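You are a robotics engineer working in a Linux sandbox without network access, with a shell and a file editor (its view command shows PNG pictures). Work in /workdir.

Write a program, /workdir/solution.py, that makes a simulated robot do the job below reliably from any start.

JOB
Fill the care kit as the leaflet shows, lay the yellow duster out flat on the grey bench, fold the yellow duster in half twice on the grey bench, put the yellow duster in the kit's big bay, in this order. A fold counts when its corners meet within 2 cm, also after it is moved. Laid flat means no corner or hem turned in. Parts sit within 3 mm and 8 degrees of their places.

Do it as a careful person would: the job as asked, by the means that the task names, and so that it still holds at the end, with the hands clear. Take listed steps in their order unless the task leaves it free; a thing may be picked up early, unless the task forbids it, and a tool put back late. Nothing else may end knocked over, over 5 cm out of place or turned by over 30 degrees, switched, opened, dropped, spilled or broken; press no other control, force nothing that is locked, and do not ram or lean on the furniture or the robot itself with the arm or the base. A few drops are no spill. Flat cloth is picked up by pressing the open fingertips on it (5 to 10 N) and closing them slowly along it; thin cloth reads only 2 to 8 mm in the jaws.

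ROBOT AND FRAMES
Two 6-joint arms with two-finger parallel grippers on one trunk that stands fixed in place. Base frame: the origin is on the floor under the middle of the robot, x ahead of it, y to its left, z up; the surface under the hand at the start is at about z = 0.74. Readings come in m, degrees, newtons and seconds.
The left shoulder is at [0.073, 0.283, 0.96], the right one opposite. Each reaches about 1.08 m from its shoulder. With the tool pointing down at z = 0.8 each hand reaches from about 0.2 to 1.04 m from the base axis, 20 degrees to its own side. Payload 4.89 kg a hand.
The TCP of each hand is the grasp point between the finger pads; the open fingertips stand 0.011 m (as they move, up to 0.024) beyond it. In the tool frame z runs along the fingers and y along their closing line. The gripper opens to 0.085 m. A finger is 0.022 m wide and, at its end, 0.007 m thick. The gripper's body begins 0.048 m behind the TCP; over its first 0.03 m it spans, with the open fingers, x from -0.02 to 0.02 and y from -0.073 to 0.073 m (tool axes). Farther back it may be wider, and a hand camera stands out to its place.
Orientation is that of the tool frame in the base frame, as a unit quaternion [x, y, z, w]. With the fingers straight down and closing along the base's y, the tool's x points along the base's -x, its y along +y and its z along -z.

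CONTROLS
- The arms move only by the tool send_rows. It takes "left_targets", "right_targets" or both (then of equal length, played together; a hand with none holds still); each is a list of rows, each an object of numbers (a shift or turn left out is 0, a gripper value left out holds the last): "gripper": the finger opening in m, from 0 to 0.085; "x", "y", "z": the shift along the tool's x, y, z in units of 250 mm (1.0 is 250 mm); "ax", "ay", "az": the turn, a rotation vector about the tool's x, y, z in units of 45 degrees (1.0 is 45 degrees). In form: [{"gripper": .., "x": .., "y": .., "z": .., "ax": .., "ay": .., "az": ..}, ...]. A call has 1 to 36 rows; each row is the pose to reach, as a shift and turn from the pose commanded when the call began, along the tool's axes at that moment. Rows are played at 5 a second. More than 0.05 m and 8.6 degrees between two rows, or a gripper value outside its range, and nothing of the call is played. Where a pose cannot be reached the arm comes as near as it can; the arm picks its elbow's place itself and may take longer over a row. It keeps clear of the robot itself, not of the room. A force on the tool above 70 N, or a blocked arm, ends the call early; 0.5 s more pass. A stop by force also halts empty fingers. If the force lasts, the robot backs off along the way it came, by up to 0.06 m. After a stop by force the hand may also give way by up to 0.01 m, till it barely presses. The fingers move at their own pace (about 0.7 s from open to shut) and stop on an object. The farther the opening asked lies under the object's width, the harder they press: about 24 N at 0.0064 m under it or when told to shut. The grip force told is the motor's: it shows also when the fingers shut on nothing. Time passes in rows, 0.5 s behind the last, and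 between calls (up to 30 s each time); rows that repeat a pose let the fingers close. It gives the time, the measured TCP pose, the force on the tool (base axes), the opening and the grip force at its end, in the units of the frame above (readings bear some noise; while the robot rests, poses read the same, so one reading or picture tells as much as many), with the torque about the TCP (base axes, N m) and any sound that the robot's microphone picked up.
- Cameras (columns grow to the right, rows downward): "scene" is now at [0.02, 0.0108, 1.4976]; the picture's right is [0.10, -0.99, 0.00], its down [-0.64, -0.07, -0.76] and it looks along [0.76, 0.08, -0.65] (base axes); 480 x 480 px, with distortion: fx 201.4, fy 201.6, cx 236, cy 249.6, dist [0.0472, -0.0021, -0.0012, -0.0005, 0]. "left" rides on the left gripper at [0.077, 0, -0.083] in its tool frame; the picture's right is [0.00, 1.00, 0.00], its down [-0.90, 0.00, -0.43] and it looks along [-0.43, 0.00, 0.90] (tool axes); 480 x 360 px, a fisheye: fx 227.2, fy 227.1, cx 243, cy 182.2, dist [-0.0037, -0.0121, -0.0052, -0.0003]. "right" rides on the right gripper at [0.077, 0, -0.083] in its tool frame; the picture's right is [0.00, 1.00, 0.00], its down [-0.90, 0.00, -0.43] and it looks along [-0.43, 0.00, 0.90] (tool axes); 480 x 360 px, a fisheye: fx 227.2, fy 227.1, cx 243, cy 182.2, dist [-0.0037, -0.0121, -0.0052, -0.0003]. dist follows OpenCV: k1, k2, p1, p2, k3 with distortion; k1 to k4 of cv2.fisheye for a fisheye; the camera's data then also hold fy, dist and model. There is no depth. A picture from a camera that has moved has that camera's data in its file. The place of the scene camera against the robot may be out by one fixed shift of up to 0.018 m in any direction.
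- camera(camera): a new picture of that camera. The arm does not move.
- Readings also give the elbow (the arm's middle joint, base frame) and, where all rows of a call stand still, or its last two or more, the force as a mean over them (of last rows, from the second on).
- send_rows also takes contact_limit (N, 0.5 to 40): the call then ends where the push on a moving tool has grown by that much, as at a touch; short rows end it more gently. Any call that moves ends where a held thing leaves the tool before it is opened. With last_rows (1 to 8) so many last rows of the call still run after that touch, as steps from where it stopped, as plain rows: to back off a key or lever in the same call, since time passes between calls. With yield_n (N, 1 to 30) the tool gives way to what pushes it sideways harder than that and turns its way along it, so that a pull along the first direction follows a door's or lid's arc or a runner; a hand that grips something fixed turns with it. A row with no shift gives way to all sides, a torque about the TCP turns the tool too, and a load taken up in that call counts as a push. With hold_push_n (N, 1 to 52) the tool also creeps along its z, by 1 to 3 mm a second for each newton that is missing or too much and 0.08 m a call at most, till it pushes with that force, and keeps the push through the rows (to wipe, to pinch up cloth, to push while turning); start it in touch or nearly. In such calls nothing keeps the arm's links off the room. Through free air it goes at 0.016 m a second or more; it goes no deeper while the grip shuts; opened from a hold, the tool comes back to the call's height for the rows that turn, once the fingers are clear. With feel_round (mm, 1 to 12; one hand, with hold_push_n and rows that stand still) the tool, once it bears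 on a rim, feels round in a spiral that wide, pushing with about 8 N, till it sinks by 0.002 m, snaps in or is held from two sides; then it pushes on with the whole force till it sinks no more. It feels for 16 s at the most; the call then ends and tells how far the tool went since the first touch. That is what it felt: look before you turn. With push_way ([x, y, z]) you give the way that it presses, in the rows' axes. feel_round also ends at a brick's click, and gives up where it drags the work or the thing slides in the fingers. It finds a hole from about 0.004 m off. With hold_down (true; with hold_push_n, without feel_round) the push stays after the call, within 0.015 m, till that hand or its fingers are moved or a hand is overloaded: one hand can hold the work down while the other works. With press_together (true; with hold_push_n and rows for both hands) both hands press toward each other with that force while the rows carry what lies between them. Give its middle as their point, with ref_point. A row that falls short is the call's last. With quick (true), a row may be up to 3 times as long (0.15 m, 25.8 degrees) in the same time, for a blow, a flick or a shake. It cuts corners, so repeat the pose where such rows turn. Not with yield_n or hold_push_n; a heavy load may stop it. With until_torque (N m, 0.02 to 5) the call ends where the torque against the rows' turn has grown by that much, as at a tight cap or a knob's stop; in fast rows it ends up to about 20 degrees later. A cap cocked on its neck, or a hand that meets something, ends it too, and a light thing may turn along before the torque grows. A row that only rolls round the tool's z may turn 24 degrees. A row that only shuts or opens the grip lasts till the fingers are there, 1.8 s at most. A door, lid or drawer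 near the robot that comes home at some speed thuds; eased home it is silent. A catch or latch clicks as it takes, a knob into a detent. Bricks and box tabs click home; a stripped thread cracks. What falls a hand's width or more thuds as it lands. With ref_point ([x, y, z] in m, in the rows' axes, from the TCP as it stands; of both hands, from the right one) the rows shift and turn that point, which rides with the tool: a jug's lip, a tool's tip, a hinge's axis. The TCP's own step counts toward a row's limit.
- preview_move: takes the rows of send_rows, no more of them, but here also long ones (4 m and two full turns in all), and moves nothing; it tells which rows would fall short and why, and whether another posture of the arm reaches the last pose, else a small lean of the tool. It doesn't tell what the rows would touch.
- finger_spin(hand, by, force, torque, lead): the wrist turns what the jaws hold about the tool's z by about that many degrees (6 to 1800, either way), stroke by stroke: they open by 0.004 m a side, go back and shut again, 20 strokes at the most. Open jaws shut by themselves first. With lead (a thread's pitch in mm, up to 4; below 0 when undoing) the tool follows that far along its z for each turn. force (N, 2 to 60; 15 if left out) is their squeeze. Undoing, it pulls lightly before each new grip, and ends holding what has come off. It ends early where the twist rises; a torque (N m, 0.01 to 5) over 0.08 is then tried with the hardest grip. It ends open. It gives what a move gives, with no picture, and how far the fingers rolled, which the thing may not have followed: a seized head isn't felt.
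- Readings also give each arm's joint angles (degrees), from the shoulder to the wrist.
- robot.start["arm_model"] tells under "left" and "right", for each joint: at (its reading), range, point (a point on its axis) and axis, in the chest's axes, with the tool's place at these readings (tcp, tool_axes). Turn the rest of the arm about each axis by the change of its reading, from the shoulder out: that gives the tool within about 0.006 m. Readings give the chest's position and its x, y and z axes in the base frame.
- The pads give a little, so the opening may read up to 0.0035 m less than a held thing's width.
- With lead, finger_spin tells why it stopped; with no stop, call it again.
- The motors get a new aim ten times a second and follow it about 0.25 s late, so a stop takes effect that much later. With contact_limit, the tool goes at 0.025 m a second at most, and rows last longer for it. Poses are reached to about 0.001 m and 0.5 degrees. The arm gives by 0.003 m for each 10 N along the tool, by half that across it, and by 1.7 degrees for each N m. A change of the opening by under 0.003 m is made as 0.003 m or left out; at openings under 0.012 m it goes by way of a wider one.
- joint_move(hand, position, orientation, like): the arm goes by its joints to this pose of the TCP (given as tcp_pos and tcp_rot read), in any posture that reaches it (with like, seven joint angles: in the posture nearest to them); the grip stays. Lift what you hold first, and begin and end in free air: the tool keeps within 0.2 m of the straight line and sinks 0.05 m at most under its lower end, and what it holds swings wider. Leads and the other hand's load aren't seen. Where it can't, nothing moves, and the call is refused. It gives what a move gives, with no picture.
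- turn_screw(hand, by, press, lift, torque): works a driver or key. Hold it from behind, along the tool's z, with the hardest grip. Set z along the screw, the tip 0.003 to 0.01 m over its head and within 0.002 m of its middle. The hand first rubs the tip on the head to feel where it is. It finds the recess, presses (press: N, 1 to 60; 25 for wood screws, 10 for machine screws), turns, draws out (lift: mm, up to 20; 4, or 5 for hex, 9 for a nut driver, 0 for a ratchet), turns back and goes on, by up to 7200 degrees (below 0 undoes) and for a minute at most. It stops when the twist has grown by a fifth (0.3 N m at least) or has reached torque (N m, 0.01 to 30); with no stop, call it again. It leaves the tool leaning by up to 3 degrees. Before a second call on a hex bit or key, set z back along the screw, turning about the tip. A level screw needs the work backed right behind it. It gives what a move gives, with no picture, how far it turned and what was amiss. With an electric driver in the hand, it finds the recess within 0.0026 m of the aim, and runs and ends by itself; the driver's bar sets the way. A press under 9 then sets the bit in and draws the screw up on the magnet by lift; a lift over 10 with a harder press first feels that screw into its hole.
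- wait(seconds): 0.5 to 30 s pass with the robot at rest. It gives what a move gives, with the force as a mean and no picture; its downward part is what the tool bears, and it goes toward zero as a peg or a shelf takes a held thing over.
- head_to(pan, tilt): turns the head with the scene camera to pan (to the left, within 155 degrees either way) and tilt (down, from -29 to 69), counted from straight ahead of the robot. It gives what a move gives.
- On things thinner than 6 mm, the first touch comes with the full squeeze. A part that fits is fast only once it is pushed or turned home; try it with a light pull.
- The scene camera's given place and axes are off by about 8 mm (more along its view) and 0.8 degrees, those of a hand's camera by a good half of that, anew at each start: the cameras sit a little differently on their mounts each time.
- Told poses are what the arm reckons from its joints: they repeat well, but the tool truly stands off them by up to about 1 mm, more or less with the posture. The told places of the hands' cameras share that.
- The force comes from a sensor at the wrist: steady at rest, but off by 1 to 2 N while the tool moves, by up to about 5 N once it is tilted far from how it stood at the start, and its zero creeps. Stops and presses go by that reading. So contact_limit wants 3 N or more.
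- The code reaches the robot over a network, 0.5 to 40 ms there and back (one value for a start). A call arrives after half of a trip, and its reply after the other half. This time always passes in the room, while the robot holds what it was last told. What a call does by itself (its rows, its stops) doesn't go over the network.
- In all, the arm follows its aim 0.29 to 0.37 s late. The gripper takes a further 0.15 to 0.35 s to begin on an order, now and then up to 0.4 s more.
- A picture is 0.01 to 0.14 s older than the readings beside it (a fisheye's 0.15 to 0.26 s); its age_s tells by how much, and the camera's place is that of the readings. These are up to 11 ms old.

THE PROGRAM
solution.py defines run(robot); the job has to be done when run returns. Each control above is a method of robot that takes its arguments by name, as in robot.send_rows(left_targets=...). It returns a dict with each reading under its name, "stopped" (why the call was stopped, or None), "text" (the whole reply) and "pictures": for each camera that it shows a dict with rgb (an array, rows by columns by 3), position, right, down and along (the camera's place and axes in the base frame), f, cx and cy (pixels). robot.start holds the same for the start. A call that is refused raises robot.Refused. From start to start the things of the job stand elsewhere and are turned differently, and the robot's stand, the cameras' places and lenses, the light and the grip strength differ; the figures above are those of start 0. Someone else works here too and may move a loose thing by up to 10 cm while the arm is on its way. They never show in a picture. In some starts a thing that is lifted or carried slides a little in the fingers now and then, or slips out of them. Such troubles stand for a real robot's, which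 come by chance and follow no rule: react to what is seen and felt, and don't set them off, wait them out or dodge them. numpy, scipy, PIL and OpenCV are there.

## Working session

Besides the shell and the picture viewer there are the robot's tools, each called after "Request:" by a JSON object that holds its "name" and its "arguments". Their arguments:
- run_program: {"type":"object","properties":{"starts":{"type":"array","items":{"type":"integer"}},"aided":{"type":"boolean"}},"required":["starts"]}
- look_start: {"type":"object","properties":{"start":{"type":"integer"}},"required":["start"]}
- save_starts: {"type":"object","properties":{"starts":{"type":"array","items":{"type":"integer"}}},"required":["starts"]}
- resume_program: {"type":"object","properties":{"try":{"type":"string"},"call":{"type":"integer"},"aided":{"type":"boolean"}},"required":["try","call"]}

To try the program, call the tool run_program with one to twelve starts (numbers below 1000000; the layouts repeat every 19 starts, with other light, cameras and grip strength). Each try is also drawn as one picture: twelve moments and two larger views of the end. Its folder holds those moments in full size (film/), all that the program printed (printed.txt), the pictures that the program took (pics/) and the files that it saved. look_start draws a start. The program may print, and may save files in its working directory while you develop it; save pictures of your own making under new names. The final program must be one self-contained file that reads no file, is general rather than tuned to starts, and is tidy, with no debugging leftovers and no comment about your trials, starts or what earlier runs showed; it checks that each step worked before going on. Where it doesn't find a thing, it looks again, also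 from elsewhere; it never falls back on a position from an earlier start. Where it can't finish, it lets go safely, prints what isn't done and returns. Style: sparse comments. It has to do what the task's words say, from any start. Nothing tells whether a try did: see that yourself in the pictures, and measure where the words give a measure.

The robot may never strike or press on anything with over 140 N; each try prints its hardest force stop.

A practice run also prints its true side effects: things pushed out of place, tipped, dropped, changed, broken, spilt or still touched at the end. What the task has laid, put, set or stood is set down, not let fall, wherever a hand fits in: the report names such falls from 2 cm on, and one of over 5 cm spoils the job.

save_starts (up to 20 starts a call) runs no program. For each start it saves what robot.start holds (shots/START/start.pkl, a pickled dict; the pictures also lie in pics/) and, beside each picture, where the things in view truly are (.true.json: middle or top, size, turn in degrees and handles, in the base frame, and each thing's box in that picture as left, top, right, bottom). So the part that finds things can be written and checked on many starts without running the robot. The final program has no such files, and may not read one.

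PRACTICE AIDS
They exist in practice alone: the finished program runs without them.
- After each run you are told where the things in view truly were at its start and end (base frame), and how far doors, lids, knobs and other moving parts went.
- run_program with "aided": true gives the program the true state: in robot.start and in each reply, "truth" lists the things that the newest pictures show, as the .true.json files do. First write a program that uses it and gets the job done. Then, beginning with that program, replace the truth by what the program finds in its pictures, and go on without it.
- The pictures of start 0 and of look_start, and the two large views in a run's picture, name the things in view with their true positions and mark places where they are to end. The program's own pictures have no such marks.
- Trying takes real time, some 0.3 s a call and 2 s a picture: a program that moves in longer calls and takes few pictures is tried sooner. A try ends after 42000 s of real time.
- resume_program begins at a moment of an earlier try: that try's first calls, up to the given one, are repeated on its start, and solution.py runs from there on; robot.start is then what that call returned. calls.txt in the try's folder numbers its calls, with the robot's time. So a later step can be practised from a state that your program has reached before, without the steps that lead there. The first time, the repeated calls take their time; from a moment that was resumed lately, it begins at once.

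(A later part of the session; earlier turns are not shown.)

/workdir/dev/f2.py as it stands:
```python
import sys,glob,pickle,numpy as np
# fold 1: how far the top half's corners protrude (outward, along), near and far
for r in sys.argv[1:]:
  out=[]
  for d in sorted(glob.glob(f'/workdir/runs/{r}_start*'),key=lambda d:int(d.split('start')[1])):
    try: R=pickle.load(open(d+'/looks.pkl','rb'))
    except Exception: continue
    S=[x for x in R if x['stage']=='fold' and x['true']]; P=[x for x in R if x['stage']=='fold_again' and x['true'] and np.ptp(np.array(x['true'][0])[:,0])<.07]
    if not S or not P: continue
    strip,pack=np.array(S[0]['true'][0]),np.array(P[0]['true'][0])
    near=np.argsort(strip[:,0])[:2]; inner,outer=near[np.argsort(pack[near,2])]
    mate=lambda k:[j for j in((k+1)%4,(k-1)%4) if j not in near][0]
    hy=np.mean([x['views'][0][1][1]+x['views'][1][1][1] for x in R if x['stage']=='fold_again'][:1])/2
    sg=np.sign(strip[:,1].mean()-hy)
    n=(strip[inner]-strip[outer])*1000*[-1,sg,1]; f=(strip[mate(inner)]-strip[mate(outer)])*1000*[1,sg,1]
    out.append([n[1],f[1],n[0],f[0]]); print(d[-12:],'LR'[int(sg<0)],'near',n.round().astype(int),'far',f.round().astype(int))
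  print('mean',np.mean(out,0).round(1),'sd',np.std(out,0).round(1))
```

Request:
{"name": "run_program", "arguments": {"starts": [200,201,202,203,204,205,206,207,208,209,210,211], "aided": true}}

```text
start 200: the program ran to its end; ended at 387 s after 162 calls; force stops 0; side effects: none; picture: runs/087_start200/film.png
truly, at the start (base frame, m): green wax tin middle [0.633, -0.327, 0.766], turned 154.0 degrees; red wax tin middle [0.395, -0.347, 0.763], turned 18.0 degrees; oil bottle middle [0.602, -0.246, 0.79], turned -179.0 degrees; cream filler stick middle [0.457, -0.381, 0.783], turned -86.0 degrees; orange filler stick middle [0.473, -0.325, 0.783], turned -86.0 degrees; brown filler stick middle [0.552, -0.249, 0.783], turned -86.0 degrees; black filler stick middle [0.547, -0.312, 0.783], turned -86.0 degrees; round wax brush middle [0.745, -0.252, 0.753], turned -85.0 degrees; yellow duster middle [0.538, -0.035, 0.762], its own corners [[0.598, 0.028, 0.741], [0.641, -0.07, 0.745], [0.504, -0.014, 0.798], [0.517, 0.04, 0.744]], 21% lying open; grey bench top [0.695, 0.01, 0.74], turned -90.0 degrees; kit's big bay top [0.494, 0.335, 0.746], turned -90.0 degrees; polish parts board middle [0.557, -0.311, 0.744], turned -86.0 degrees; care kit tray middle [0.555, 0.335, 0.751], turned -90.0 degrees; care kit leaflet middle [0.852, 0.115, 0.873], turned -94.0 degrees
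truly, at the end (base frame, m): green wax tin middle [0.633, -0.327, 0.766], turned 154.0 degrees; red wax tin middle [0.395, -0.347, 0.763], turned 18.0 degrees; oil bottle middle [0.602, -0.246, 0.79], turned -179.0 degrees; cream filler stick middle [0.457, -0.381, 0.783], turned -86.0 degrees; orange filler stick middle [0.473, -0.325, 0.783], turned -86.0 degrees; brown filler stick middle [0.552, -0.249, 0.783], turned -86.0 degrees; black filler stick middle [0.547, -0.312, 0.783], turned -86.0 degrees; round wax brush middle [0.745, -0.252, 0.753], turned -85.0 degrees; yellow duster middle [0.5, 0.332, 0.751], its own corners [[0.43, 0.258, 0.747], [0.422, 0.26, 0.751], [0.416, 0.266, 0.749], [0.431, 0.257, 0.748]], 26% lying open; grey bench top [0.695, 0.01, 0.74], turned -90.0 degrees; kit's big bay top [0.494, 0.335, 0.746], turned -90.0 degrees; care kit tray middle [0.555, 0.335, 0.751], turned -90.0 degrees; care kit leaflet middle [0.852, 0.115, 0.873], turned -94.0 degrees

start 201: the program ran to its end; ended at 296 s after 130 calls; force stops 0; side effects: none; picture: runs/087_start201/film.png
truly, at the start (base frame, m): green wax tin middle [0.825, -0.434, 0.763], turned 112.0 degrees; red wax tin middle [0.499, -0.298, 0.763], turned -103.0 degrees; oil bottle middle [0.699, -0.366, 0.79], turned -109.0 degrees; cream filler stick middle [0.554, -0.436, 0.783], turned -92.0 degrees; orange filler stick middle [0.576, -0.383, 0.783], turned -92.0 degrees; brown filler stick middle [0.664, -0.316, 0.783], turned -92.0 degrees; black filler stick middle [0.651, -0.378, 0.783], turned -92.0 degrees; round wax brush middle [0.759, -0.3, 0.788], turned 135.0 degrees; yellow duster middle [0.597, -0.011, 0.762], its own corners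 [[0.666, 0.018, 0.741], [0.667, -0.083, 0.741], [0.595, 0.016, 0.801], [0.629, 0.089, 0.741]], 19% lying open; grey bench top [0.795, -0.04, 0.74], turned -90.0 degrees; kit's big bay top [0.594, 0.285, 0.746], turned -90.0 degrees; care kit tray middle [0.655, 0.285, 0.751], turned -90.0 degrees; polish parts board middle [0.661, -0.378, 0.744], turned -92.0 degrees; care kit leaflet middle [0.946, 0.034, 0.873], turned -87.0 degrees
truly, at the end (base frame, m): green wax tin middle [0.825, -0.434, 0.763], turned 112.0 degrees; red wax tin middle [0.499, -0.298, 0.763], turned -103.0 degrees; oil bottle middle [0.699, -0.366, 0.79], turned -109.0 degrees; cream filler stick middle [0.554, -0.436, 0.783], turned -92.0 degrees; orange filler stick middle [0.576, -0.383, 0.783], turned -92.0 degrees; brown filler stick middle [0.664, -0.316, 0.783], turned -92.0 degrees; black filler stick middle [0.651, -0.378, 0.783], turned -92.0 degrees; round wax brush middle [0.759, -0.3, 0.788], turned 135.0 degrees; yellow duster middle [0.597, 0.29, 0.75], its own corners [[0.52, 0.363, 0.75], [0.526, 0.361, 0.749], [0.523, 0.368, 0.747], [0.523, 0.363, 0.752]], 25% lying open; grey bench top [0.795, -0.04, 0.74], turned -90.0 degrees; kit's big bay top [0.594, 0.285, 0.746], turned -90.0 degrees; care kit tray middle [0.655, 0.285, 0.751], turned -90.0 degrees; care kit leaflet middle [0.946, 0.034, 0.873], turned -87.0 degrees

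start 202: the program ran to its end; ended at 548 s after 216 calls; force stops 0; side effects: none; picture: runs/087_start202/film.png
truly, at the start (base frame, m): green wax tin middle [0.908, -0.16, 0.766], turned 33.0 degrees; red wax tin middle [0.697, -0.173, 0.766], turned 14.0 degrees; oil bottle middle [0.554, -0.174, 0.757], turned -93.0 degrees; cream filler stick middle [0.66, -0.286, 0.783], turned -92.0 degrees; orange filler stick middle [0.682, -0.233, 0.783], turned -92.0 degrees; brown filler stick middle [0.77, -0.166, 0.783], turned -92.0 degrees; black filler stick middle [0.758, -0.228, 0.783], turned -92.0 degrees; round wax brush middle [0.82, -0.233, 0.788], turned -114.0 degrees; yellow duster middle [0.669, 0.15, 0.76], its own corners [[0.712, 0.197, 0.741], [0.767, 0.139, 0.741], [0.623, 0.169, 0.782], [0.61, 0.225, 0.741]], 20% lying open; grey bench top [0.895, 0.11, 0.74], turned -90.0 degrees; kit's big bay top [0.694, 0.435, 0.746], turned -90.0 degrees; care kit tray middle [0.755, 0.435, 0.751], turned -90.0 degrees; polish parts board middle [0.768, -0.228, 0.744], turned -92.0 degrees
truly, at the end (base frame, m): green wax tin middle [0.908, -0.16, 0.766], turned 33.0 degrees; red wax tin middle [0.697, -0.173, 0.766], turned 14.0 degrees; oil bottle middle [0.554, -0.174, 0.757], turned -93.0 degrees; cream filler stick middle [0.66, -0.286, 0.783], turned -92.0 degrees; orange filler stick middle [0.682, -0.233, 0.783], turned -92.0 degrees; brown filler stick middle [0.77, -0.166, 0.783], turned -92.0 degrees; black filler stick middle [0.758, -0.228, 0.783], turned -92.0 degrees; round wax brush middle [0.82, -0.233, 0.788], turned -114.0 degrees; yellow duster middle [0.699, 0.431, 0.751], its own corners [[0.621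, 0.364, 0.753], [0.626, 0.359, 0.747], [0.622, 0.358, 0.749], [0.62, 0.362, 0.75]], 26% lying open; grey bench top [0.895, 0.11, 0.74], turned -90.0 degrees; kit's big bay top [0.694, 0.435, 0.746], turned -90.0 degrees; care kit tray middle [0.755, 0.435, 0.751], turned -90.0 degrees; care kit leaflet middle [1.073, 0.176, 0.873], turned -89.0 degrees

start 203: the program ran to its end; ended at 385 s after 162 calls; force stops 0; side effects: none; picture: runs/087_start203/film.png
truly, at the start (base frame, m): green wax tin middle [0.822, -0.387, 0.764], turned -54.0 degrees; red wax tin middle [0.494, -0.331, 0.762], turned -44.0 degrees; oil bottle middle [0.753, -0.297, 0.79], turned -44.0 degrees; cream filler stick middle [0.558, -0.368, 0.783], turned -92.0 degrees; orange filler stick middle [0.581, -0.314, 0.783], turned -92.0 degrees; brown filler stick middle [0.668, -0.248, 0.783], turned -92.0 degrees; black filler stick middle [0.656, -0.309, 0.783], turned -92.0 degrees; round wax brush middle [0.706, -0.23, 0.788], turned -180.0 degrees; yellow duster middle [0.633, 0.066, 0.764], its own corners [[0.704, 0.089, 0.741], [0.706, -0.005, 0.745], [0.587, 0.086, 0.793], [0.652, 0.161, 0.741]], 19% lying open; grey bench top [0.795, 0.01, 0.74], turned -90.0 degrees; kit's big bay top [0.594, 0.335, 0.746], turned -90.0 degrees; polish parts board middle [0.666, -0.31, 0.744], turned -92.0 degrees; care kit tray middle [0.655, 0.335, 0.751], turned -90.0 degrees; care kit leaflet middle [0.95, -0.017, 0.873], turned -90.0 degrees
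truly, at the end (base frame, m): green wax tin middle [0.822, -0.387, 0.764], turned -54.0 degrees; red wax tin middle [0.494, -0.331, 0.762], turned -44.0 degrees; oil bottle middle [0.753, -0.297, 0.79], turned -44.0 degrees; cream filler stick middle [0.558, -0.368, 0.783], turned -92.0 degrees; orange filler stick middle [0.581, -0.314, 0.783], turned -92.0 degrees; brown filler stick middle [0.668, -0.248, 0.783], turned -92.0 degrees; black filler stick middle [0.656, -0.309, 0.783], turned -92.0 degrees; round wax brush middle [0.706, -0.23, 0.788], turned -180.0 degrees; yellow duster middle [0.595, 0.332, 0.75], its own corners [[0.517, 0.262, 0.747], [0.516, 0.259, 0.749], [0.515, 0.262, 0.75], [0.524, 0.26, 0.752]], 26% lying open; grey bench top [0.795, 0.01, 0.74], turned -90.0 degrees; kit's big bay top [0.594, 0.335, 0.746], turned -90.0 degrees; care kit tray middle [0.655, 0.335, 0.751], turned -90.0 degrees

start 204: the program ran to its end; ended at 346 s after 146 calls; force stops 0; side effects: none; picture: runs/087_start204/film.png
truly, at the start (base frame, m): green wax tin middle [0.723, -0.33, 0.766], turned -153.0 degrees; red wax tin middle [0.561, -0.363, 0.766], turned 90.0 degrees; oil bottle middle [0.75, -0.236, 0.79], turned -74.0 degrees; cream filler stick middle [0.515, -0.362, 0.783], turned -92.0 degrees; orange filler stick middle [0.537, -0.309, 0.783], turned -92.0 degrees; brown filler stick middle [0.624, -0.242, 0.783], turned -92.0 degrees; black filler stick middle [0.612, -0.303, 0.783], turned -92.0 degrees; round wax brush middle [0.654, -0.379, 0.788], turned 129.0 degrees; yellow duster middle [0.576, 0.027, 0.759], its own corners [[0.637, 0.057, 0.741], [0.66, -0.037, 0.741], [0.581, 0.069, 0.79],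 [0.558, 0.101, 0.741]], 20% lying open; grey bench top [0.795, 0.01, 0.74], turned -90.0 degrees; kit's big bay top [0.594, 0.335, 0.746], turned -90.0 degrees; polish parts board middle [0.622, -0.304, 0.744], turned -92.0 degrees; care kit tray middle [0.655, 0.335, 0.751], turned -90.0 degrees
truly, at the end (base frame, m): green wax tin middle [0.723, -0.33, 0.766], turned -153.0 degrees; red wax tin middle [0.561, -0.363, 0.766], turned 90.0 degrees; oil bottle middle [0.75, -0.236, 0.79], turned -74.0 degrees; cream filler stick middle [0.515, -0.362, 0.783], turned -92.0 degrees; orange filler stick middle [0.537, -0.309, 0.783], turned -92.0 degrees; brown filler stick middle [0.624, -0.242, 0.783], turned -92.0 degrees; black filler stick middle [0.612, -0.303, 0.783], turned -92.0 degrees; round wax brush middle [0.654, -0.379, 0.788], turned 129.0 degrees; yellow duster middle [0.601, 0.335, 0.75], its own corners [[0.522, 0.261, 0.753], [0.53, 0.259, 0.752], [0.531, 0.26, 0.747], [0.525, 0.262, 0.757]], 27% lying open; grey bench top [0.795, 0.01, 0.74], turned -90.0 degrees; kit's big bay top [0.594, 0.335, 0.746], turned -90.0 degrees; care kit tray middle [0.655, 0.335, 0.751], turned -90.0 degrees

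start 205: the program ran to its end; ended at 547 s after 210 calls; force stops 0; side effects: none; picture: runs/087_start205/film.png
truly, at the start (base frame, m): green wax tin middle [0.665, -0.286, 0.766], turned 21.0 degrees; red wax tin middle [0.477, -0.132, 0.766], turned -179.0 degrees; oil bottle middle [0.82, -0.216, 0.757], turned 90.0 degrees; cream filler stick middle [0.5, -0.277, 0.783], turned -90.0 degrees; orange filler stick middle [0.52, -0.223, 0.783], turned -90.0 degrees; brown filler stick middle [0.605, -0.153, 0.783], turned -90.0 degrees; black filler stick middle [0.595, -0.215, 0.783], turned -90.0 degrees; round wax brush middle [0.745, -0.151, 0.788], turned -141.0 degrees; yellow duster middle [0.579, 0.161, 0.761], its own corners [[0.636, 0.185, 0.741], [0.66, 0.102, 0.741], [0.574, 0.181, 0.803], [0.603, 0.251, 0.741]], 20% lying open; grey bench top [0.745, 0.11, 0.74], turned -90.0 degrees; kit's big bay top [0.544, 0.435, 0.746], turned -90.0 degrees; care kit tray middle [0.605, 0.435, 0.751], turned -90.0 degrees; polish parts board middle [0.605, -0.215, 0.744], turned -90.0 degrees; care kit leaflet middle [0.932, 0.093, 0.873], turned -82.0 degrees
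truly, at the end (base frame, m): green wax tin middle [0.665, -0.286, 0.766], turned 21.0 degrees; red wax tin middle [0.477, -0.132, 0.766], turned -179.0 degrees; oil bottle middle [0.82, -0.216, 0.757], turned 90.0 degrees; cream filler stick middle [0.5, -0.277, 0.783], turned -90.0 degrees; orange filler stick middle [0.52, -0.223, 0.783], turned -90.0 degrees; brown filler stick middle [0.605, -0.153, 0.783], turned -90.0 degrees; black filler stick middle [0.595, -0.215, 0.783], turned -90.0 degrees; round wax brush middle [0.745, -0.151, 0.788], turned -141.0 degrees; yellow duster middle [0.552, 0.429, 0.75], its own corners [[0.471, 0.357, 0.754], [0.48, 0.358, 0.747], [0.477, 0.358, 0.748], [0.469, 0.355, 0.749]], 27% lying open; grey bench top [0.745, 0.11, 0.74], turned -90.0 degrees; kit's big bay top [0.544, 0.435, 0.746], turned -90.0 degrees; care kit tray middle [0.605, 0.435, 0.751], turned -90.0 degrees

start 206: the program ran to its end; ended at 729 s after 246 calls; force stops 0; side effects: none; picture: runs/087_start206/film.png
truly, at the start (base frame, m): green wax tin middle [0.596, -0.483, 0.766], turned -116.0 degrees; red wax tin middle [0.458, -0.332, 0.766], turned 123.0 degrees; oil bottle middle [0.714, -0.4, 0.79], turned 72.0 degrees; cream filler stick middle [0.484, -0.467, 0.783], turned -94.0 degrees; orange filler stick middle [0.508, -0.415, 0.783], turned -94.0 degrees; brown filler stick middle [0.598, -0.351, 0.783], turned -94.0 degrees; black filler stick middle [0.583, -0.412, 0.783], turned -94.0 degrees; round wax brush middle [0.789, -0.343, 0.753], turned -94.0 degrees; yellow duster middle [0.611, -0.104, 0.762], its own corners [[0.687, -0.066, 0.741], [0.695, -0.168, 0.749], [0.573, -0.056, 0.77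], [0.602, -0.027, 0.741]], 19% lying open; grey bench top [0.745, -0.09, 0.74], turned -90.0 degrees; kit's big bay top [0.544, 0.235, 0.746], turned -90.0 degrees; polish parts board middle [0.593, -0.413, 0.744], turned -94.0 degrees; care kit tray middle [0.605, 0.235, 0.751], turned -90.0 degrees; care kit leaflet middle [0.926, -0.045, 0.873], turned -87.0 degrees
truly, at the end (base frame, m): green wax tin middle [0.596, -0.483, 0.766], turned -116.0 degrees; red wax tin middle [0.458, -0.332, 0.766], turned 123.0 degrees; oil bottle middle [0.714, -0.4, 0.79], turned 72.0 degrees; cream filler stick middle [0.484, -0.467, 0.783], turned -94.0 degrees; orange filler stick middle [0.508, -0.415, 0.783], turned -94.0 degrees; brown filler stick middle [0.598, -0.351, 0.783], turned -94.0 degrees; black filler stick middle [0.583, -0.412, 0.783], turned -94.0 degrees; round wax brush middle [0.789, -0.343, 0.753], turned -94.0 degrees; yellow duster middle [0.584, -0.075, 0.741], its own corners [[0.429, -0.23, 0.741], [0.739, -0.228, 0.741], [0.741, 0.082, 0.741], [0.426, 0.081, 0.741]], 100% lying open; grey bench top [0.745, -0.09, 0.74], turned -90.0 degrees; kit's big bay top [0.544, 0.235, 0.746], turned -90.0 degrees; care kit tray middle [0.605, 0.235, 0.751], turned -90.0 degrees; polish parts board middle [0.593, -0.413, 0.744], turned -94.0 degrees; care kit leaflet middle [0.926, -0.045, 0.873], turned -87.0 degrees

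start 207: the program ran to its end; ended at 666 s after 257 calls; force stops 0; side effects: none; picture: runs/087_start207/film.png
truly, at the start (base frame, m): green wax tin middle [0.798, -0.484, 0.766], turned 16.0 degrees; red wax tin middle [0.581, -0.349, 0.766], turned -93.0 degrees; oil bottle middle [0.785, -0.404, 0.79], turned 163.0 degrees; cream filler stick middle [0.57, -0.473, 0.783], turned -93.0 degrees; orange filler stick middle [0.592, -0.42, 0.783], turned -93.0 degrees; brown filler stick middle [0.68, -0.354, 0.783], turned -93.0 degrees; black filler stick middle [0.668, -0.415, 0.783], turned -93.0 degrees; round wax brush middle [0.76, -0.346, 0.788], turned 74.0 degrees; yellow duster middle [0.687, -0.069, 0.76], its own corners [[0.755, -0.032, 0.754], [0.763, -0.142, 0.741], [0.655, -0.023, 0.784], [0.698, 0.043, 0.741]], 21% lying open; grey bench top [0.845, -0.09, 0.74], turned -90.0 degrees; kit's big bay top [0.644, 0.235, 0.746], turned -90.0 degrees; polish parts board middle [0.678, -0.416, 0.744], turned -93.0 degrees; care kit tray middle [0.705, 0.235, 0.751], turned -90.0 degrees
truly, at the end (base frame, m): green wax tin middle [0.798, -0.484, 0.766], turned 16.0 degrees; red wax tin middle [0.581, -0.349, 0.766], turned -93.0 degrees; oil bottle middle [0.785, -0.404, 0.79], turned 163.0 degrees; cream filler stick middle [0.57, -0.473, 0.783], turned -93.0 degrees; orange filler stick middle [0.592, -0.42, 0.783], turned -93.0 degrees; brown filler stick middle [0.68, -0.354, 0.783], turned -93.0 degrees; black filler stick middle [0.668, -0.415, 0.783], turned -93.0 degrees; round wax brush middle [0.76, -0.346, 0.788], turned 74.0 degrees; yellow duster middle [0.524, -0.206, 0.742], its own corners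 [[0.482, -0.298, 0.735], [0.475, -0.293, 0.734], [0.488, -0.299, 0.735], [0.484, -0.297, 0.735]], 20% lying open; grey bench top [0.845, -0.09, 0.74], turned -90.0 degrees; kit's big bay top [0.607, 0.021, 0.746], turned -63.0 degrees; care kit tray middle [0.661, 0.049, 0.751], turned -63.0 degrees; polish parts board middle [0.678, -0.416, 0.744], turned -93.0 degrees

start 208: the program ran to its end; ended at 350 s after 146 calls; force stops 0; side effects: none; picture: runs/087_start208/film.png
truly, at the start (base frame, m): green wax tin middle [0.832, -0.272, 0.766], turned -69.0 degrees; red wax tin middle [0.556, -0.19, 0.765], turned -10.0 degrees; oil bottle middle [0.794, -0.188, 0.79], turned 20.0 degrees; cream filler stick middle [0.61, -0.274, 0.783], turned -89.0 degrees; orange filler stick middle [0.629, -0.22, 0.783], turned -89.0 degrees; brown filler stick middle [0.712, -0.148, 0.783], turned -89.0 degrees; black filler stick middle [0.703, -0.21, 0.783], turned -89.0 degrees; round wax brush middle [0.877, -0.176, 0.78], turned 78.0 degrees; yellow duster middle [0.685, 0.13, 0.759], its own corners [[0.742, 0.178, 0.741], [0.783, 0.082, 0.744], [0.675, 0.172, 0.785], [0.612, 0.211, 0.745]], 22% lying open; grey bench top [0.845, 0.11, 0.74], turned -90.0 degrees; kit's big bay top [0.644, 0.435, 0.746], turned -90.0 degrees; polish parts board middle [0.713, -0.21, 0.744], turned -89.0 degrees; care kit tray middle [0.705, 0.435, 0.751], turned -90.0 degrees
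truly, at the end (base frame, m): green wax tin middle [0.832, -0.272, 0.766], turned -69.0 degrees; red wax tin middle [0.556, -0.19, 0.765], turned -10.0 degrees; oil bottle middle [0.794, -0.188, 0.79], turned 20.0 degrees; cream filler stick middle [0.61, -0.274, 0.783], turned -89.0 degrees; orange filler stick middle [0.629, -0.22, 0.783], turned -89.0 degrees; brown filler stick middle [0.712, -0.148, 0.783], turned -89.0 degrees; black filler stick middle [0.703, -0.21, 0.783], turned -89.0 degrees; round wax brush middle [0.877, -0.176, 0.78], turned 78.0 degrees; yellow duster middle [0.649, 0.437, 0.75], its own corners [[0.575, 0.363, 0.751], [0.577, 0.359, 0.749], [0.576, 0.363, 0.747], [0.577, 0.362, 0.752]], 27% lying open; grey bench top [0.845, 0.11, 0.74], turned -90.0 degrees; kit's big bay top [0.644, 0.435, 0.746], turned -90.0 degrees; care kit tray middle [0.705, 0.435, 0.751], turned -90.0 degrees

start 209: the program ran to its end; ended at 380 s after 158 calls; force stops 0; side effects: none; picture: runs/087_start209/film.png
truly, at the start (base frame, m): green wax tin middle [0.777, -0.27, 0.766], turned -60.0 degrees; red wax tin middle [0.543, -0.267, 0.763], turned 161.0 degrees; oil bottle middle [0.93, -0.247, 0.757], turned -87.0 degrees; cream filler stick middle [0.602, -0.271, 0.783], turned -89.0 degrees; orange filler stick middle [0.621, -0.216, 0.783], turned -89.0 degrees; brown filler stick middle [0.704, -0.144, 0.783], turned -89.0 degrees; black filler stick middle [0.696, -0.206, 0.783], turned -89.0 degrees; round wax brush middle [0.75, -0.182, 0.788], turned -178.0 degrees; yellow duster middle [0.71, 0.117, 0.761], its own corners [[0.76, 0.178, 0.741], [0.799, 0.079, 0.741], [0.659, 0.146, 0.762], [0.68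, 0.21, 0.741]], 20% lying open; grey bench top [0.845, 0.11, 0.74], turned -90.0 degrees; kit's big bay top [0.644, 0.435, 0.746], turned -90.0 degrees; care kit tray middle [0.705, 0.435, 0.751], turned -90.0 degrees; polish parts board middle [0.706, -0.206, 0.744], turned -89.0 degrees; care kit leaflet middle [1.043, 0.22, 0.873], turned -82.0 degrees
truly, at the end (base frame, m): green wax tin middle [0.777, -0.27, 0.766], turned -60.0 degrees; red wax tin middle [0.543, -0.267, 0.763], turned 161.0 degrees; oil bottle middle [0.93, -0.247, 0.757], turned -87.0 degrees; cream filler stick middle [0.602, -0.271, 0.783], turned -89.0 degrees; orange filler stick middle [0.621, -0.216, 0.783], turned -89.0 degrees; brown filler stick middle [0.704, -0.144, 0.783], turned -89.0 degrees; black filler stick middle [0.696, -0.206, 0.783], turned -89.0 degrees; round wax brush middle [0.75, -0.182, 0.788], turned -178.0 degrees; yellow duster middle [0.647, 0.437, 0.75], its own corners [[0.573, 0.358, 0.747], [0.574, 0.356, 0.749], [0.568, 0.371, 0.75], [0.577, 0.365, 0.756]], 27% lying open; grey bench top [0.845, 0.11, 0.74], turned -90.0 degrees; kit's big bay top [0.644, 0.435, 0.746], turned -90.0 degrees; care kit tray middle [0.705, 0.435, 0.751], turned -90.0 degrees; care kit leaflet middle [1.043, 0.22, 0.873], turned -82.0 degrees

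start 210: the program ran to its end; ended at 656 s after 232 calls; force stops 0; side effects: duster is still touched; picture: runs/087_start210/film.png
truly, at the start (base frame, m): green wax tin middle [0.846, -0.156, 0.766], turned 48.0 degrees; red wax tin middle [0.563, -0.156, 0.766], turned -125.0 degrees; oil bottle middle [0.92, -0.259, 0.757], turned 89.0 degrees; cream filler stick middle [0.599, -0.278, 0.783], turned -89.0 degrees; orange filler stick middle [0.618, -0.224, 0.783], turned -89.0 degrees; brown filler stick middle [0.703, -0.153, 0.783], turned -89.0 degrees; black filler stick middle [0.693, -0.215, 0.783], turned -89.0 degrees; round wax brush middle [0.736, -0.254, 0.788], turned 76.0 degrees; yellow duster middle [0.665, 0.077, 0.761], its own corners [[0.732, 0.108, 0.748], [0.743, 0.009, 0.746], [0.628, 0.101, 0.792], [0.671, 0.191, 0.741]], 21% lying open; grey bench top [0.845, 0.11, 0.74], turned -90.0 degrees; kit's big bay top [0.644, 0.435, 0.746], turned -90.0 degrees; polish parts board middle [0.703, -0.215, 0.744], turned -89.0 degrees; care kit tray middle [0.705, 0.435, 0.751], turned -90.0 degrees
truly, at the end (base frame, m): green wax tin middle [0.846, -0.156, 0.766], turned 48.0 degrees; red wax tin middle [0.563, -0.156, 0.766], turned -125.0 degrees; oil bottle middle [0.92, -0.259, 0.757], turned 89.0 degrees; orange filler stick middle [0.618, -0.224, 0.783], turned -89.0 degrees; brown filler stick middle [0.703, -0.153, 0.783], turned -89.0 degrees; black filler stick middle [0.693, -0.215, 0.783], turned -89.0 degrees; round wax brush middle [0.736, -0.254, 0.788], turned 76.0 degrees; yellow duster middle [0.685, 0.116, 0.744], its own corners [[0.838, 0.279, 0.741], [0.837, -0.029, 0.793], [0.53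, -0.044, 0.743], [0.527, 0.269, 0.749]], 100% lying open; grey bench top [0.845, 0.11, 0.74], turned -90.0 degrees; kit's big bay top [0.644, 0.435, 0.746], turned -90.0 degrees; care kit tray middle [0.705, 0.435, 0.751], turned -90.0 degrees; polish parts board middle [0.703, -0.215, 0.744], turned -89.0 degrees; care kit leaflet middle [1.059, 0.161, 0.873], turned -91.0 degrees

start 211: the program ran to its end; ended at 299 s after 130 calls; force stops 0; side effects: none; picture: runs/087_start211/film.png
truly, at the start (base frame, m): green wax tin middle [0.511, -0.24, 0.766], turned 22.0 degrees; red wax tin middle [0.444, -0.337, 0.764], turned 176.0 degrees; oil bottle middle [0.732, -0.236, 0.79], turned -5.0 degrees; cream filler stick middle [0.514, -0.383, 0.783], turned -76.0 degrees; orange filler stick middle [0.52, -0.326, 0.783], turned -76.0 degrees; brown filler stick middle [0.586, -0.238, 0.783], turned -76.0 degrees; black filler stick middle [0.591, -0.3, 0.783], turned -76.0 degrees; round wax brush middle [0.699, -0.319, 0.788], turned 16.0 degrees; yellow duster middle [0.604, -0.014, 0.762], its own corners [[0.658, 0.052, 0.741], [0.701, -0.038, 0.741], [0.585, 0.014, 0.797], [0.57, 0.089, 0.741]], 20% lying open; grey bench top [0.745, 0.01, 0.74], turned -90.0 degrees; kit's big bay top [0.544, 0.335, 0.746], turned -90.0 degrees; care kit tray middle [0.605, 0.335, 0.751], turned -90.0 degrees; polish parts board middle [0.601, -0.298, 0.744], turned -76.0 degrees; care kit leaflet middle [0.915, 0.045, 0.873], turned -95.0 degrees
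truly, at the end (base frame, m): green wax tin middle [0.511, -0.24, 0.766], turned 22.0 degrees; red wax tin middle [0.444, -0.337, 0.764], turned 176.0 degrees; oil bottle middle [0.732, -0.236, 0.79], turned -5.0 degrees; cream filler stick middle [0.514, -0.383, 0.783], turned -76.0 degrees; orange filler stick middle [0.52, -0.326, 0.783], turned -76.0 degrees; brown filler stick middle [0.586, -0.238, 0.783], turned -76.0 degrees; black filler stick middle [0.591, -0.3, 0.783], turned -76.0 degrees; round wax brush middle [0.699, -0.319, 0.788], turned 16.0 degrees; yellow duster middle [0.547, 0.335, 0.751], its own corners [[0.493, 0.258, 0.753], [0.469, 0.257, 0.747], [0.487, 0.252, 0.749], [0.478, 0.26, 0.749]], 27% lying open; grey bench top [0.745, 0.01, 0.74], turned -90.0 degrees; kit's big bay top [0.544, 0.335, 0.746], turned -90.0 degrees; care kit tray middle [0.605, 0.335, 0.751], turned -90.0 degrees
```

```bash
cd /workdir && python3 dev/ph.py 087 | cut -c1-110; python3 dev/f2.py 087 | tail -13; python3 dev/st.py 087 | cut -c1-200; grep -H "FAIL\|duster:\|missed" runs/087_start*/log.txt | cut -c1-150
```

```text
087_start200 n 4 spread 21 inner [16 -8  2]          outer [ 4 -2  5] x1       far x2P0 x3x1P0
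087_start201 n 2 spread 10 inner [5 3 4] P0       outer [1 5 6] x1P0     far  
087_start202 n 8 spread 8 inner [ 5 -3  3] ?7P6P5P2x1 outer [ 3 -6  6] P6P5?4x3 far P0 x3x1P0
087_start203 n 4 spread 10 inner [0 1 3] x1       outer [-7  1  5] P3       far P2x1P0 P2P0
087_start204 n 3 spread 10 inner [7 0 5]          outer [ 4 -3 10] x2x1     far x2P0 x1P0
087_start205 n 7 spread 14 inner [11  3  4] x6P4P2x1 outer [7 0 8] P4x3P2   far P5x3P0 P5x1P0
087_start207 n 11 spread 10 inner [-2 -2  7] P6x5x3P2 outer [-6  0  8] x8?7P2x1 far x8x5P4x3P0 P4x1P0
087_start208 n 3 spread 10 inner [ 8 -2  4]          outer [1 1 5] x2x1     far x2P0 x1P0
087_start209 n 4 spread 16 inner [  7 -11   6] x1       outer [-7 -8 12] x3x2     far x3x1P0 x2P0
087_start211 n 2 spread 18 inner [-7 -4  5] P0       outer [11 -8  6] ?1P0     far  
087_start200 L near [ 8 -8 -1] far [-6  1  3]
087_start201 R near [1 1 2] far [-5 -8  2]
087_start202 L near [-3  2  1] far [2 3 1]
087_start203 L near [ 4 -1  1] far [-4  5  0]
087_start204 L near [-1  1  1] far [0 0 4]
087_start205 L near [-2  5  2] far [6 1 5]
087_start207 R near [2 2 1] far [-4  3  3]
087_start208 L near [ 2 -2  1] far [-3  7  2]
087_start209 L near [ 6 -2  5] far [-4  2  4]
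087_start211 L near [-1  2 -1] far [-3 -1 -2]
mean [ 0.   1.3  1.6 -2.1] sd [3.3 3.8 3.4 3.5]
200 drags 4 unfurl 0 ['0.19', '0.35', '0.65', '0.90', '1.03']
   laid       56.4 (  0   0   1) (-16 -15  53) ( -7   1   3) (-20  -6  46) 
   freed      20.6 (  0   0   1) ( 13  -8   2) ( -6   0   3) (  1  -2   5) 
   fold_again 20.6 (  0   0   1) ( 13  -8   2) ( -6   0   3) (  1  -2   5) 
   stow       20.6 (  0   0   1) (-13   7   2) (  6  -1   3) ( -2   2   5) 
   scooped    24.1 (  0   0  23) ( -8  10  41) (  2  -1  22) ( -6   3  39) [41, 52]
   laid       23.6 (  0   0  37) ( -5  10  55) (  1  -1  35) ( -3   4  53) 
   freed      17.5 (  0   0   7) (-14   8   9) (  1  -1   8) ( -8   2  11) 
   stow       17.5 (  0   0   7) (-14   8   9) (  1  -1   8) ( -8   2  11) 
201 drags 2 unfurl 0 ['0.18', '0.70', '1.01']
   laid       46.9 (  0   0   1) ( -5   8   3) (-20  11  42) (-21  12  41) 
   freed      10.3 (  0   0   1) ( -4   7   3) (  3   7   4) ( -1   9   6) 
   fold_again 10.3 (  0   0   1) ( -4   7   3) (  3   7   4) ( -1   9   6) 
   stow        9.5 (  0   0   1) (  4  -7   3) ( -2  -6   4) (  1  -8   6) 
   scooped    19.7 (  0   0  27) (  2  -6  24) ( -6  -6  39) ( -6  -7  42) [40, 40]
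   laid       19.3 (  0   0  41) (  2  -6  38) ( -6  -6  53) ( -5  -7  56) 
   freed       7.9 (  0   0   7) (  3  -7   9) ( -3  -5  10) (  0  -5  12) 
   stow        7.9 (  0   0   7) (  3  -7   9) ( -3  -5  10) (  0  -5  12) 
202 drags 7 unfurl 1 ['0.19', '0.56', '0.55', '0.58', '0.25', '0.47', '0.76', '0.98', '1.01']
   laid       49.4 (  0   0   1) (  1   3   3) (-18  -1  47) (-19  -4  46) 
   freed       7.9 (  0   0   1) (  2   3   3) (  6  -1   3) (  4  -4   6) 
   fold_again  7.9 (  0   0   1) (  2   3   3) (  6  -1   3) (  4  -4   6) 
   stow        8.2 (  0   0   1) ( -1  -3   3) ( -7   2   3) ( -4   4   6) 
   scooped    13.0 (  0   0  31) ( -1  -2  36) ( -4   3  43) ( -3   3  43) [35, 38]
   laid       12.9 (  0   0  36) ( -1  -3  40) ( -3   4  46) ( -3   6  47) 
   freed       9.3 (  0   0   7) ( -4  -1   9) ( -6   3  10) ( -5   5  13) 
   stow        9.3 (  0   0   7) ( -4  -1   9) ( -6   3  10) ( -5   5  13) 
203 drags 4 unfurl 0 ['0.17', '0.85', '1.01', '1.00', '1.03']
   laid       42.8 (  0   0   1) ( -4   5   1) (-23   3  37) (-25   1  35) 
   freed      10.3 (  0   0   1) ( -3   5   1) ( -2   3   3) ( -9   3   5) 
   fold_again 10.3 (  0   0   1) ( -3   5   1) ( -2   3   3) ( -9   3   5) 
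   stow        9.9 (  0   0   1) (  3  -3   2) (  2  -2   3) (  9  -1   5) 
   scooped     8.3 (  0   0  35) ( -1  -3  39) ( -2  -1  43) (  1  -2  41) [40, 40]
   laid        7.1 (  0   0  48) (  0  -3  52) ( -1   0  55) (  1  -2  53) 
   freed       9.4 (  0   0   7) ( -1  -3   9) ( -2   0  10) (  7  -2  12) 
   stow        9.4 (  0   0   7) ( -1  -3   9) ( -2   0  10) (  7  -2  12) 
204 drags 3 unfurl 0 ['0.19', '0.46', '0.54', '1.02']
   laid       48.6 (  0   0   1) (  1   0   5) (-15  -5  46) (-16  -9  46) 
   freed      10.3 (  0   0   1) (  1   0   4) (  7   0   5) (  4  -3  10) 
   fold_again 10.3 (  0   0   1) (  1   0   4) (  7   0   5) (  4  -3  10) 
   stow       10.3 (  0   0   1) ( -1   0   4) ( -7   1   5) ( -3   4  10) 
   scooped    17.2 (  0   0  23) ( -1   0  27) ( -6   1  37) ( -5   4  39) [39, 39]
   laid       17.2 (  0   0  37) ( -1   0  41) ( -5   2  51) ( -5   4  53) 
   freed      11.8 (  0   0   7) ( -1  -1  12) ( -9   1  13) ( -6   2  17) 
   stow       11.8 (  0   0   7) ( -1  -1  12) ( -9   1  13) ( -6   2  17) 
205 drags 7 unfurl 0 ['0.18', '0.74', '0.70', '1.00', '1.03', '1.03', '1.04', '1.03']
   laid       50.4 (  0   0   1) (  6   1   9) (-11  -4  50) (-14  -6  47) 
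   freed      13.9 (  0   0   1) (  4   2   4) ( 13   4   4) (  9   1   8) 
   fold_again 13.9 (  0   0   1) (  4   2   4) ( 13   4   4) (  9   1   8) 
   stow       13.7 (  0   0   1) ( -4  -2   3) (-13  -4   3) ( -9  -1   8) 
   scooped    19.3 (  0   0  24) ( -2  -4  28) ( -9  -2  41) ( -7  -1  42) [46, 38]
   laid       19.8 (  0   0  37) ( -2  -3  42) ( -8  -2  55) ( -6   0  55) 
   freed      11.6 (  0   0   7) ( -3   0   8) (-11  -3   9) ( -9  -1  14) 
   stow       11.6 (  0   0   7) ( -3   0   8) (-11  -3   9) ( -9  -1  14) 
206 drags 14 unfurl 0 ['0.17', '0.68', '0.95', '1.01', '0.96', '0.91', '0.99', '0.98', '0.92', '0.98', '0.98', '0.97', '0.97', '1.00']
     [245 728s 1903r] FAILED it does not come to lie flat
207 drags 9 unfurl 2 ['0.30', '0.24', '0.20', '0.37', '0.84', '0.58', '1.00', '1.02', '0.99', '1.00', '1.01', '1.03']
     [235 604s 1479r] CHECK FAILS its corners do not meet
     [248 641s 1521r] CHECK FAILS its corners do not meet
     [254 662s 1603r] FAILED stopped in row 9 (right hand): the held thing left the tool; the commanded pose is now the measured one
   laid       41.0 (  0   0   3) ( -3  -2   6) (-24   2  34) (-24   4  36) 
   freed       9.9 (  0   0   1) ( -2  -2   5) ( -3  -3   7) ( -7  -1   8) 
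   fold_again  9.9 (  0   0   1) ( -2  -2   5) ( -3  -3   7) ( -7  -1   8) 
   stow        9.4 (  0   0   1) ( -2  -2   5) ( -2  -3   7) ( -6  -2   8) 
208 drags 3 unfurl 0 ['0.19', '0.47', '0.68', '1.02']
   laid       48.6 (  0   0   1) ( -2   7   6) (-18  -3  46) (-19  -2  45) 
   freed      10.3 (  0   0   1) ( -2   7   3) (  7   2   4) (  0   4   5) 
   fold_again 10.3 (  0   0   1) ( -2   7   3) (  7   2   4) (  0   4   5) 
   stow        9.5 (  0   0   1) (  2  -7   3) ( -6  -2   4) (  1  -3   5) 
   scooped    15.5 (  0   0  24) (  1  -6  24) ( -6  -3  37) ( -5  -3  38) [40, 40]
   laid       16.0 (  0   0  34) (  1  -5  33) ( -4   1  44) ( -4   1  47) 
   freed       5.2 (  0   0   7) (  1  -4   9) ( -1   0  11) (  1  -1  12) 
   stow        5.2 (  0   0   7) (  1  -4   9) ( -1   0  11) (  1  -1  12) 
209 drags 4 unfurl 0 ['0.16', '0.47', '0.49', '0.98', '1.03']
   laid       50.9 (  0   0   1) ( -6   4   5) (-20 -13  46) (-26 -10  36) 
   freed      16.4 (  0   0   1) ( -6   4   5) (  4  -9   6) (-10  -6  12) 
   fold_again 16.4 (  0   0   1) ( -6   4   5) (  4  -9   6) (-10  -6  12) 
   stow       18.1 (  0   0   1) (  5  -3   4) ( -6  11   7) (  8   8  11) 
   scooped    19.0 (  0   0  26) (  2  -3  25) ( -5   9  38) ( -2   8  35) [44, 40]
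   laid       20.6 (  0   0  39) (  1  -3  38) ( -4  13  50) ( -2   8  48) 
   freed      16.2 (  0   0   7) (  1  -2   9) ( -5  13  10) (  4   7  16) 
   stow       16.2 (  0   0   7) (  1  -2   9) ( -5  13  10) (  4   7  16) 
210 drags 13 unfurl 1 ['0.21', '0.23', '0.23', '0.31', '0.37', '0.42', '0.43', '0.95', '1.01', '1.01', '1.02', '1.02', '1.02', '1.02']
     [231 654s 1762r] FAILED it does not come to lie flat
211 drags 2 unfurl 0 ['0.19', '0.62', '1.00']
   laid       52.6 (  0   0   2) ( -2   5   3) (-21  -5  37) (-13 -10  52) 
   freed      18.5 (  0   0   2) ( -2   5   4) ( -8  -1   5) ( 10  -5   6) 
   fold_again 18.5 (  0   0   2) ( -2   5   4) ( -8  -1   5) ( 10  -5   6) 
   stow       17.5 (  0   0   2) (  2  -5   3) (  7   1   5) (-10   5   5) 
   scooped    20.6 (  0   0  23) (  1  -6  23) (  2   1  25) ( -6   5  39) [41, 36]
   laid       19.0 (  0   0  36) (  1  -5  36) (  1   2  37) ( -5   5  51) 
   freed      24.8 (  0   0   7) ( 18  -5   9) ( 24   1  13) (  9   3   9) 
   stow       24.8 (  0   0   7) ( 18  -5   9) ( 24   1  13) (  9   3   9) 
runs/087_start202/log.txt:duster: the fingers did not get hold of it
runs/087_start202/log.txt:duster: the fingers did not get hold of it
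runs/087_start206/log.txt:[245 728s 1903r] FAILED it does not come to lie flat
runs/087_start207/log.txt:duster: stopped in row 3 (left hand): the held thing left the tool; the commanded pose is now the measured one
runs/087_start207/log.txt:duster: stopped in row 3 (left hand): the held thing left the tool; the commanded pose is now the measured one
runs/087_start207/log.txt:duster: it slipped out of the fingers
runs/087_start207/log.txt:[235 604s 1479r] CHECK FAILS its corners do not meet
runs/087_start207/log.txt:[248 641s 1521r] CHECK FAILS its corners do not meet
runs/087_start207/log.txt:[254 662s 1603r] FAILED stopped in row 9 (right hand): the held thing left the tool; the commanded pose is now the measured 
runs/087_start209/log.txt:duster: stopped in row 3 (right hand): the held thing left the tool; the commanded pose is now the measured one
runs/087_start210/log.txt:duster: the fingers did not get hold of it
runs/087_start210/log.txt:duster: the fingers did not get hold of it
runs/087_start210/log.txt:duster: stopped in row 3 (left hand): the held thing left the tool; the commanded pose is now the measured one
runs/087_start210/log.txt:[231 654s 1762r] FAILED it does not come to lie flat
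```

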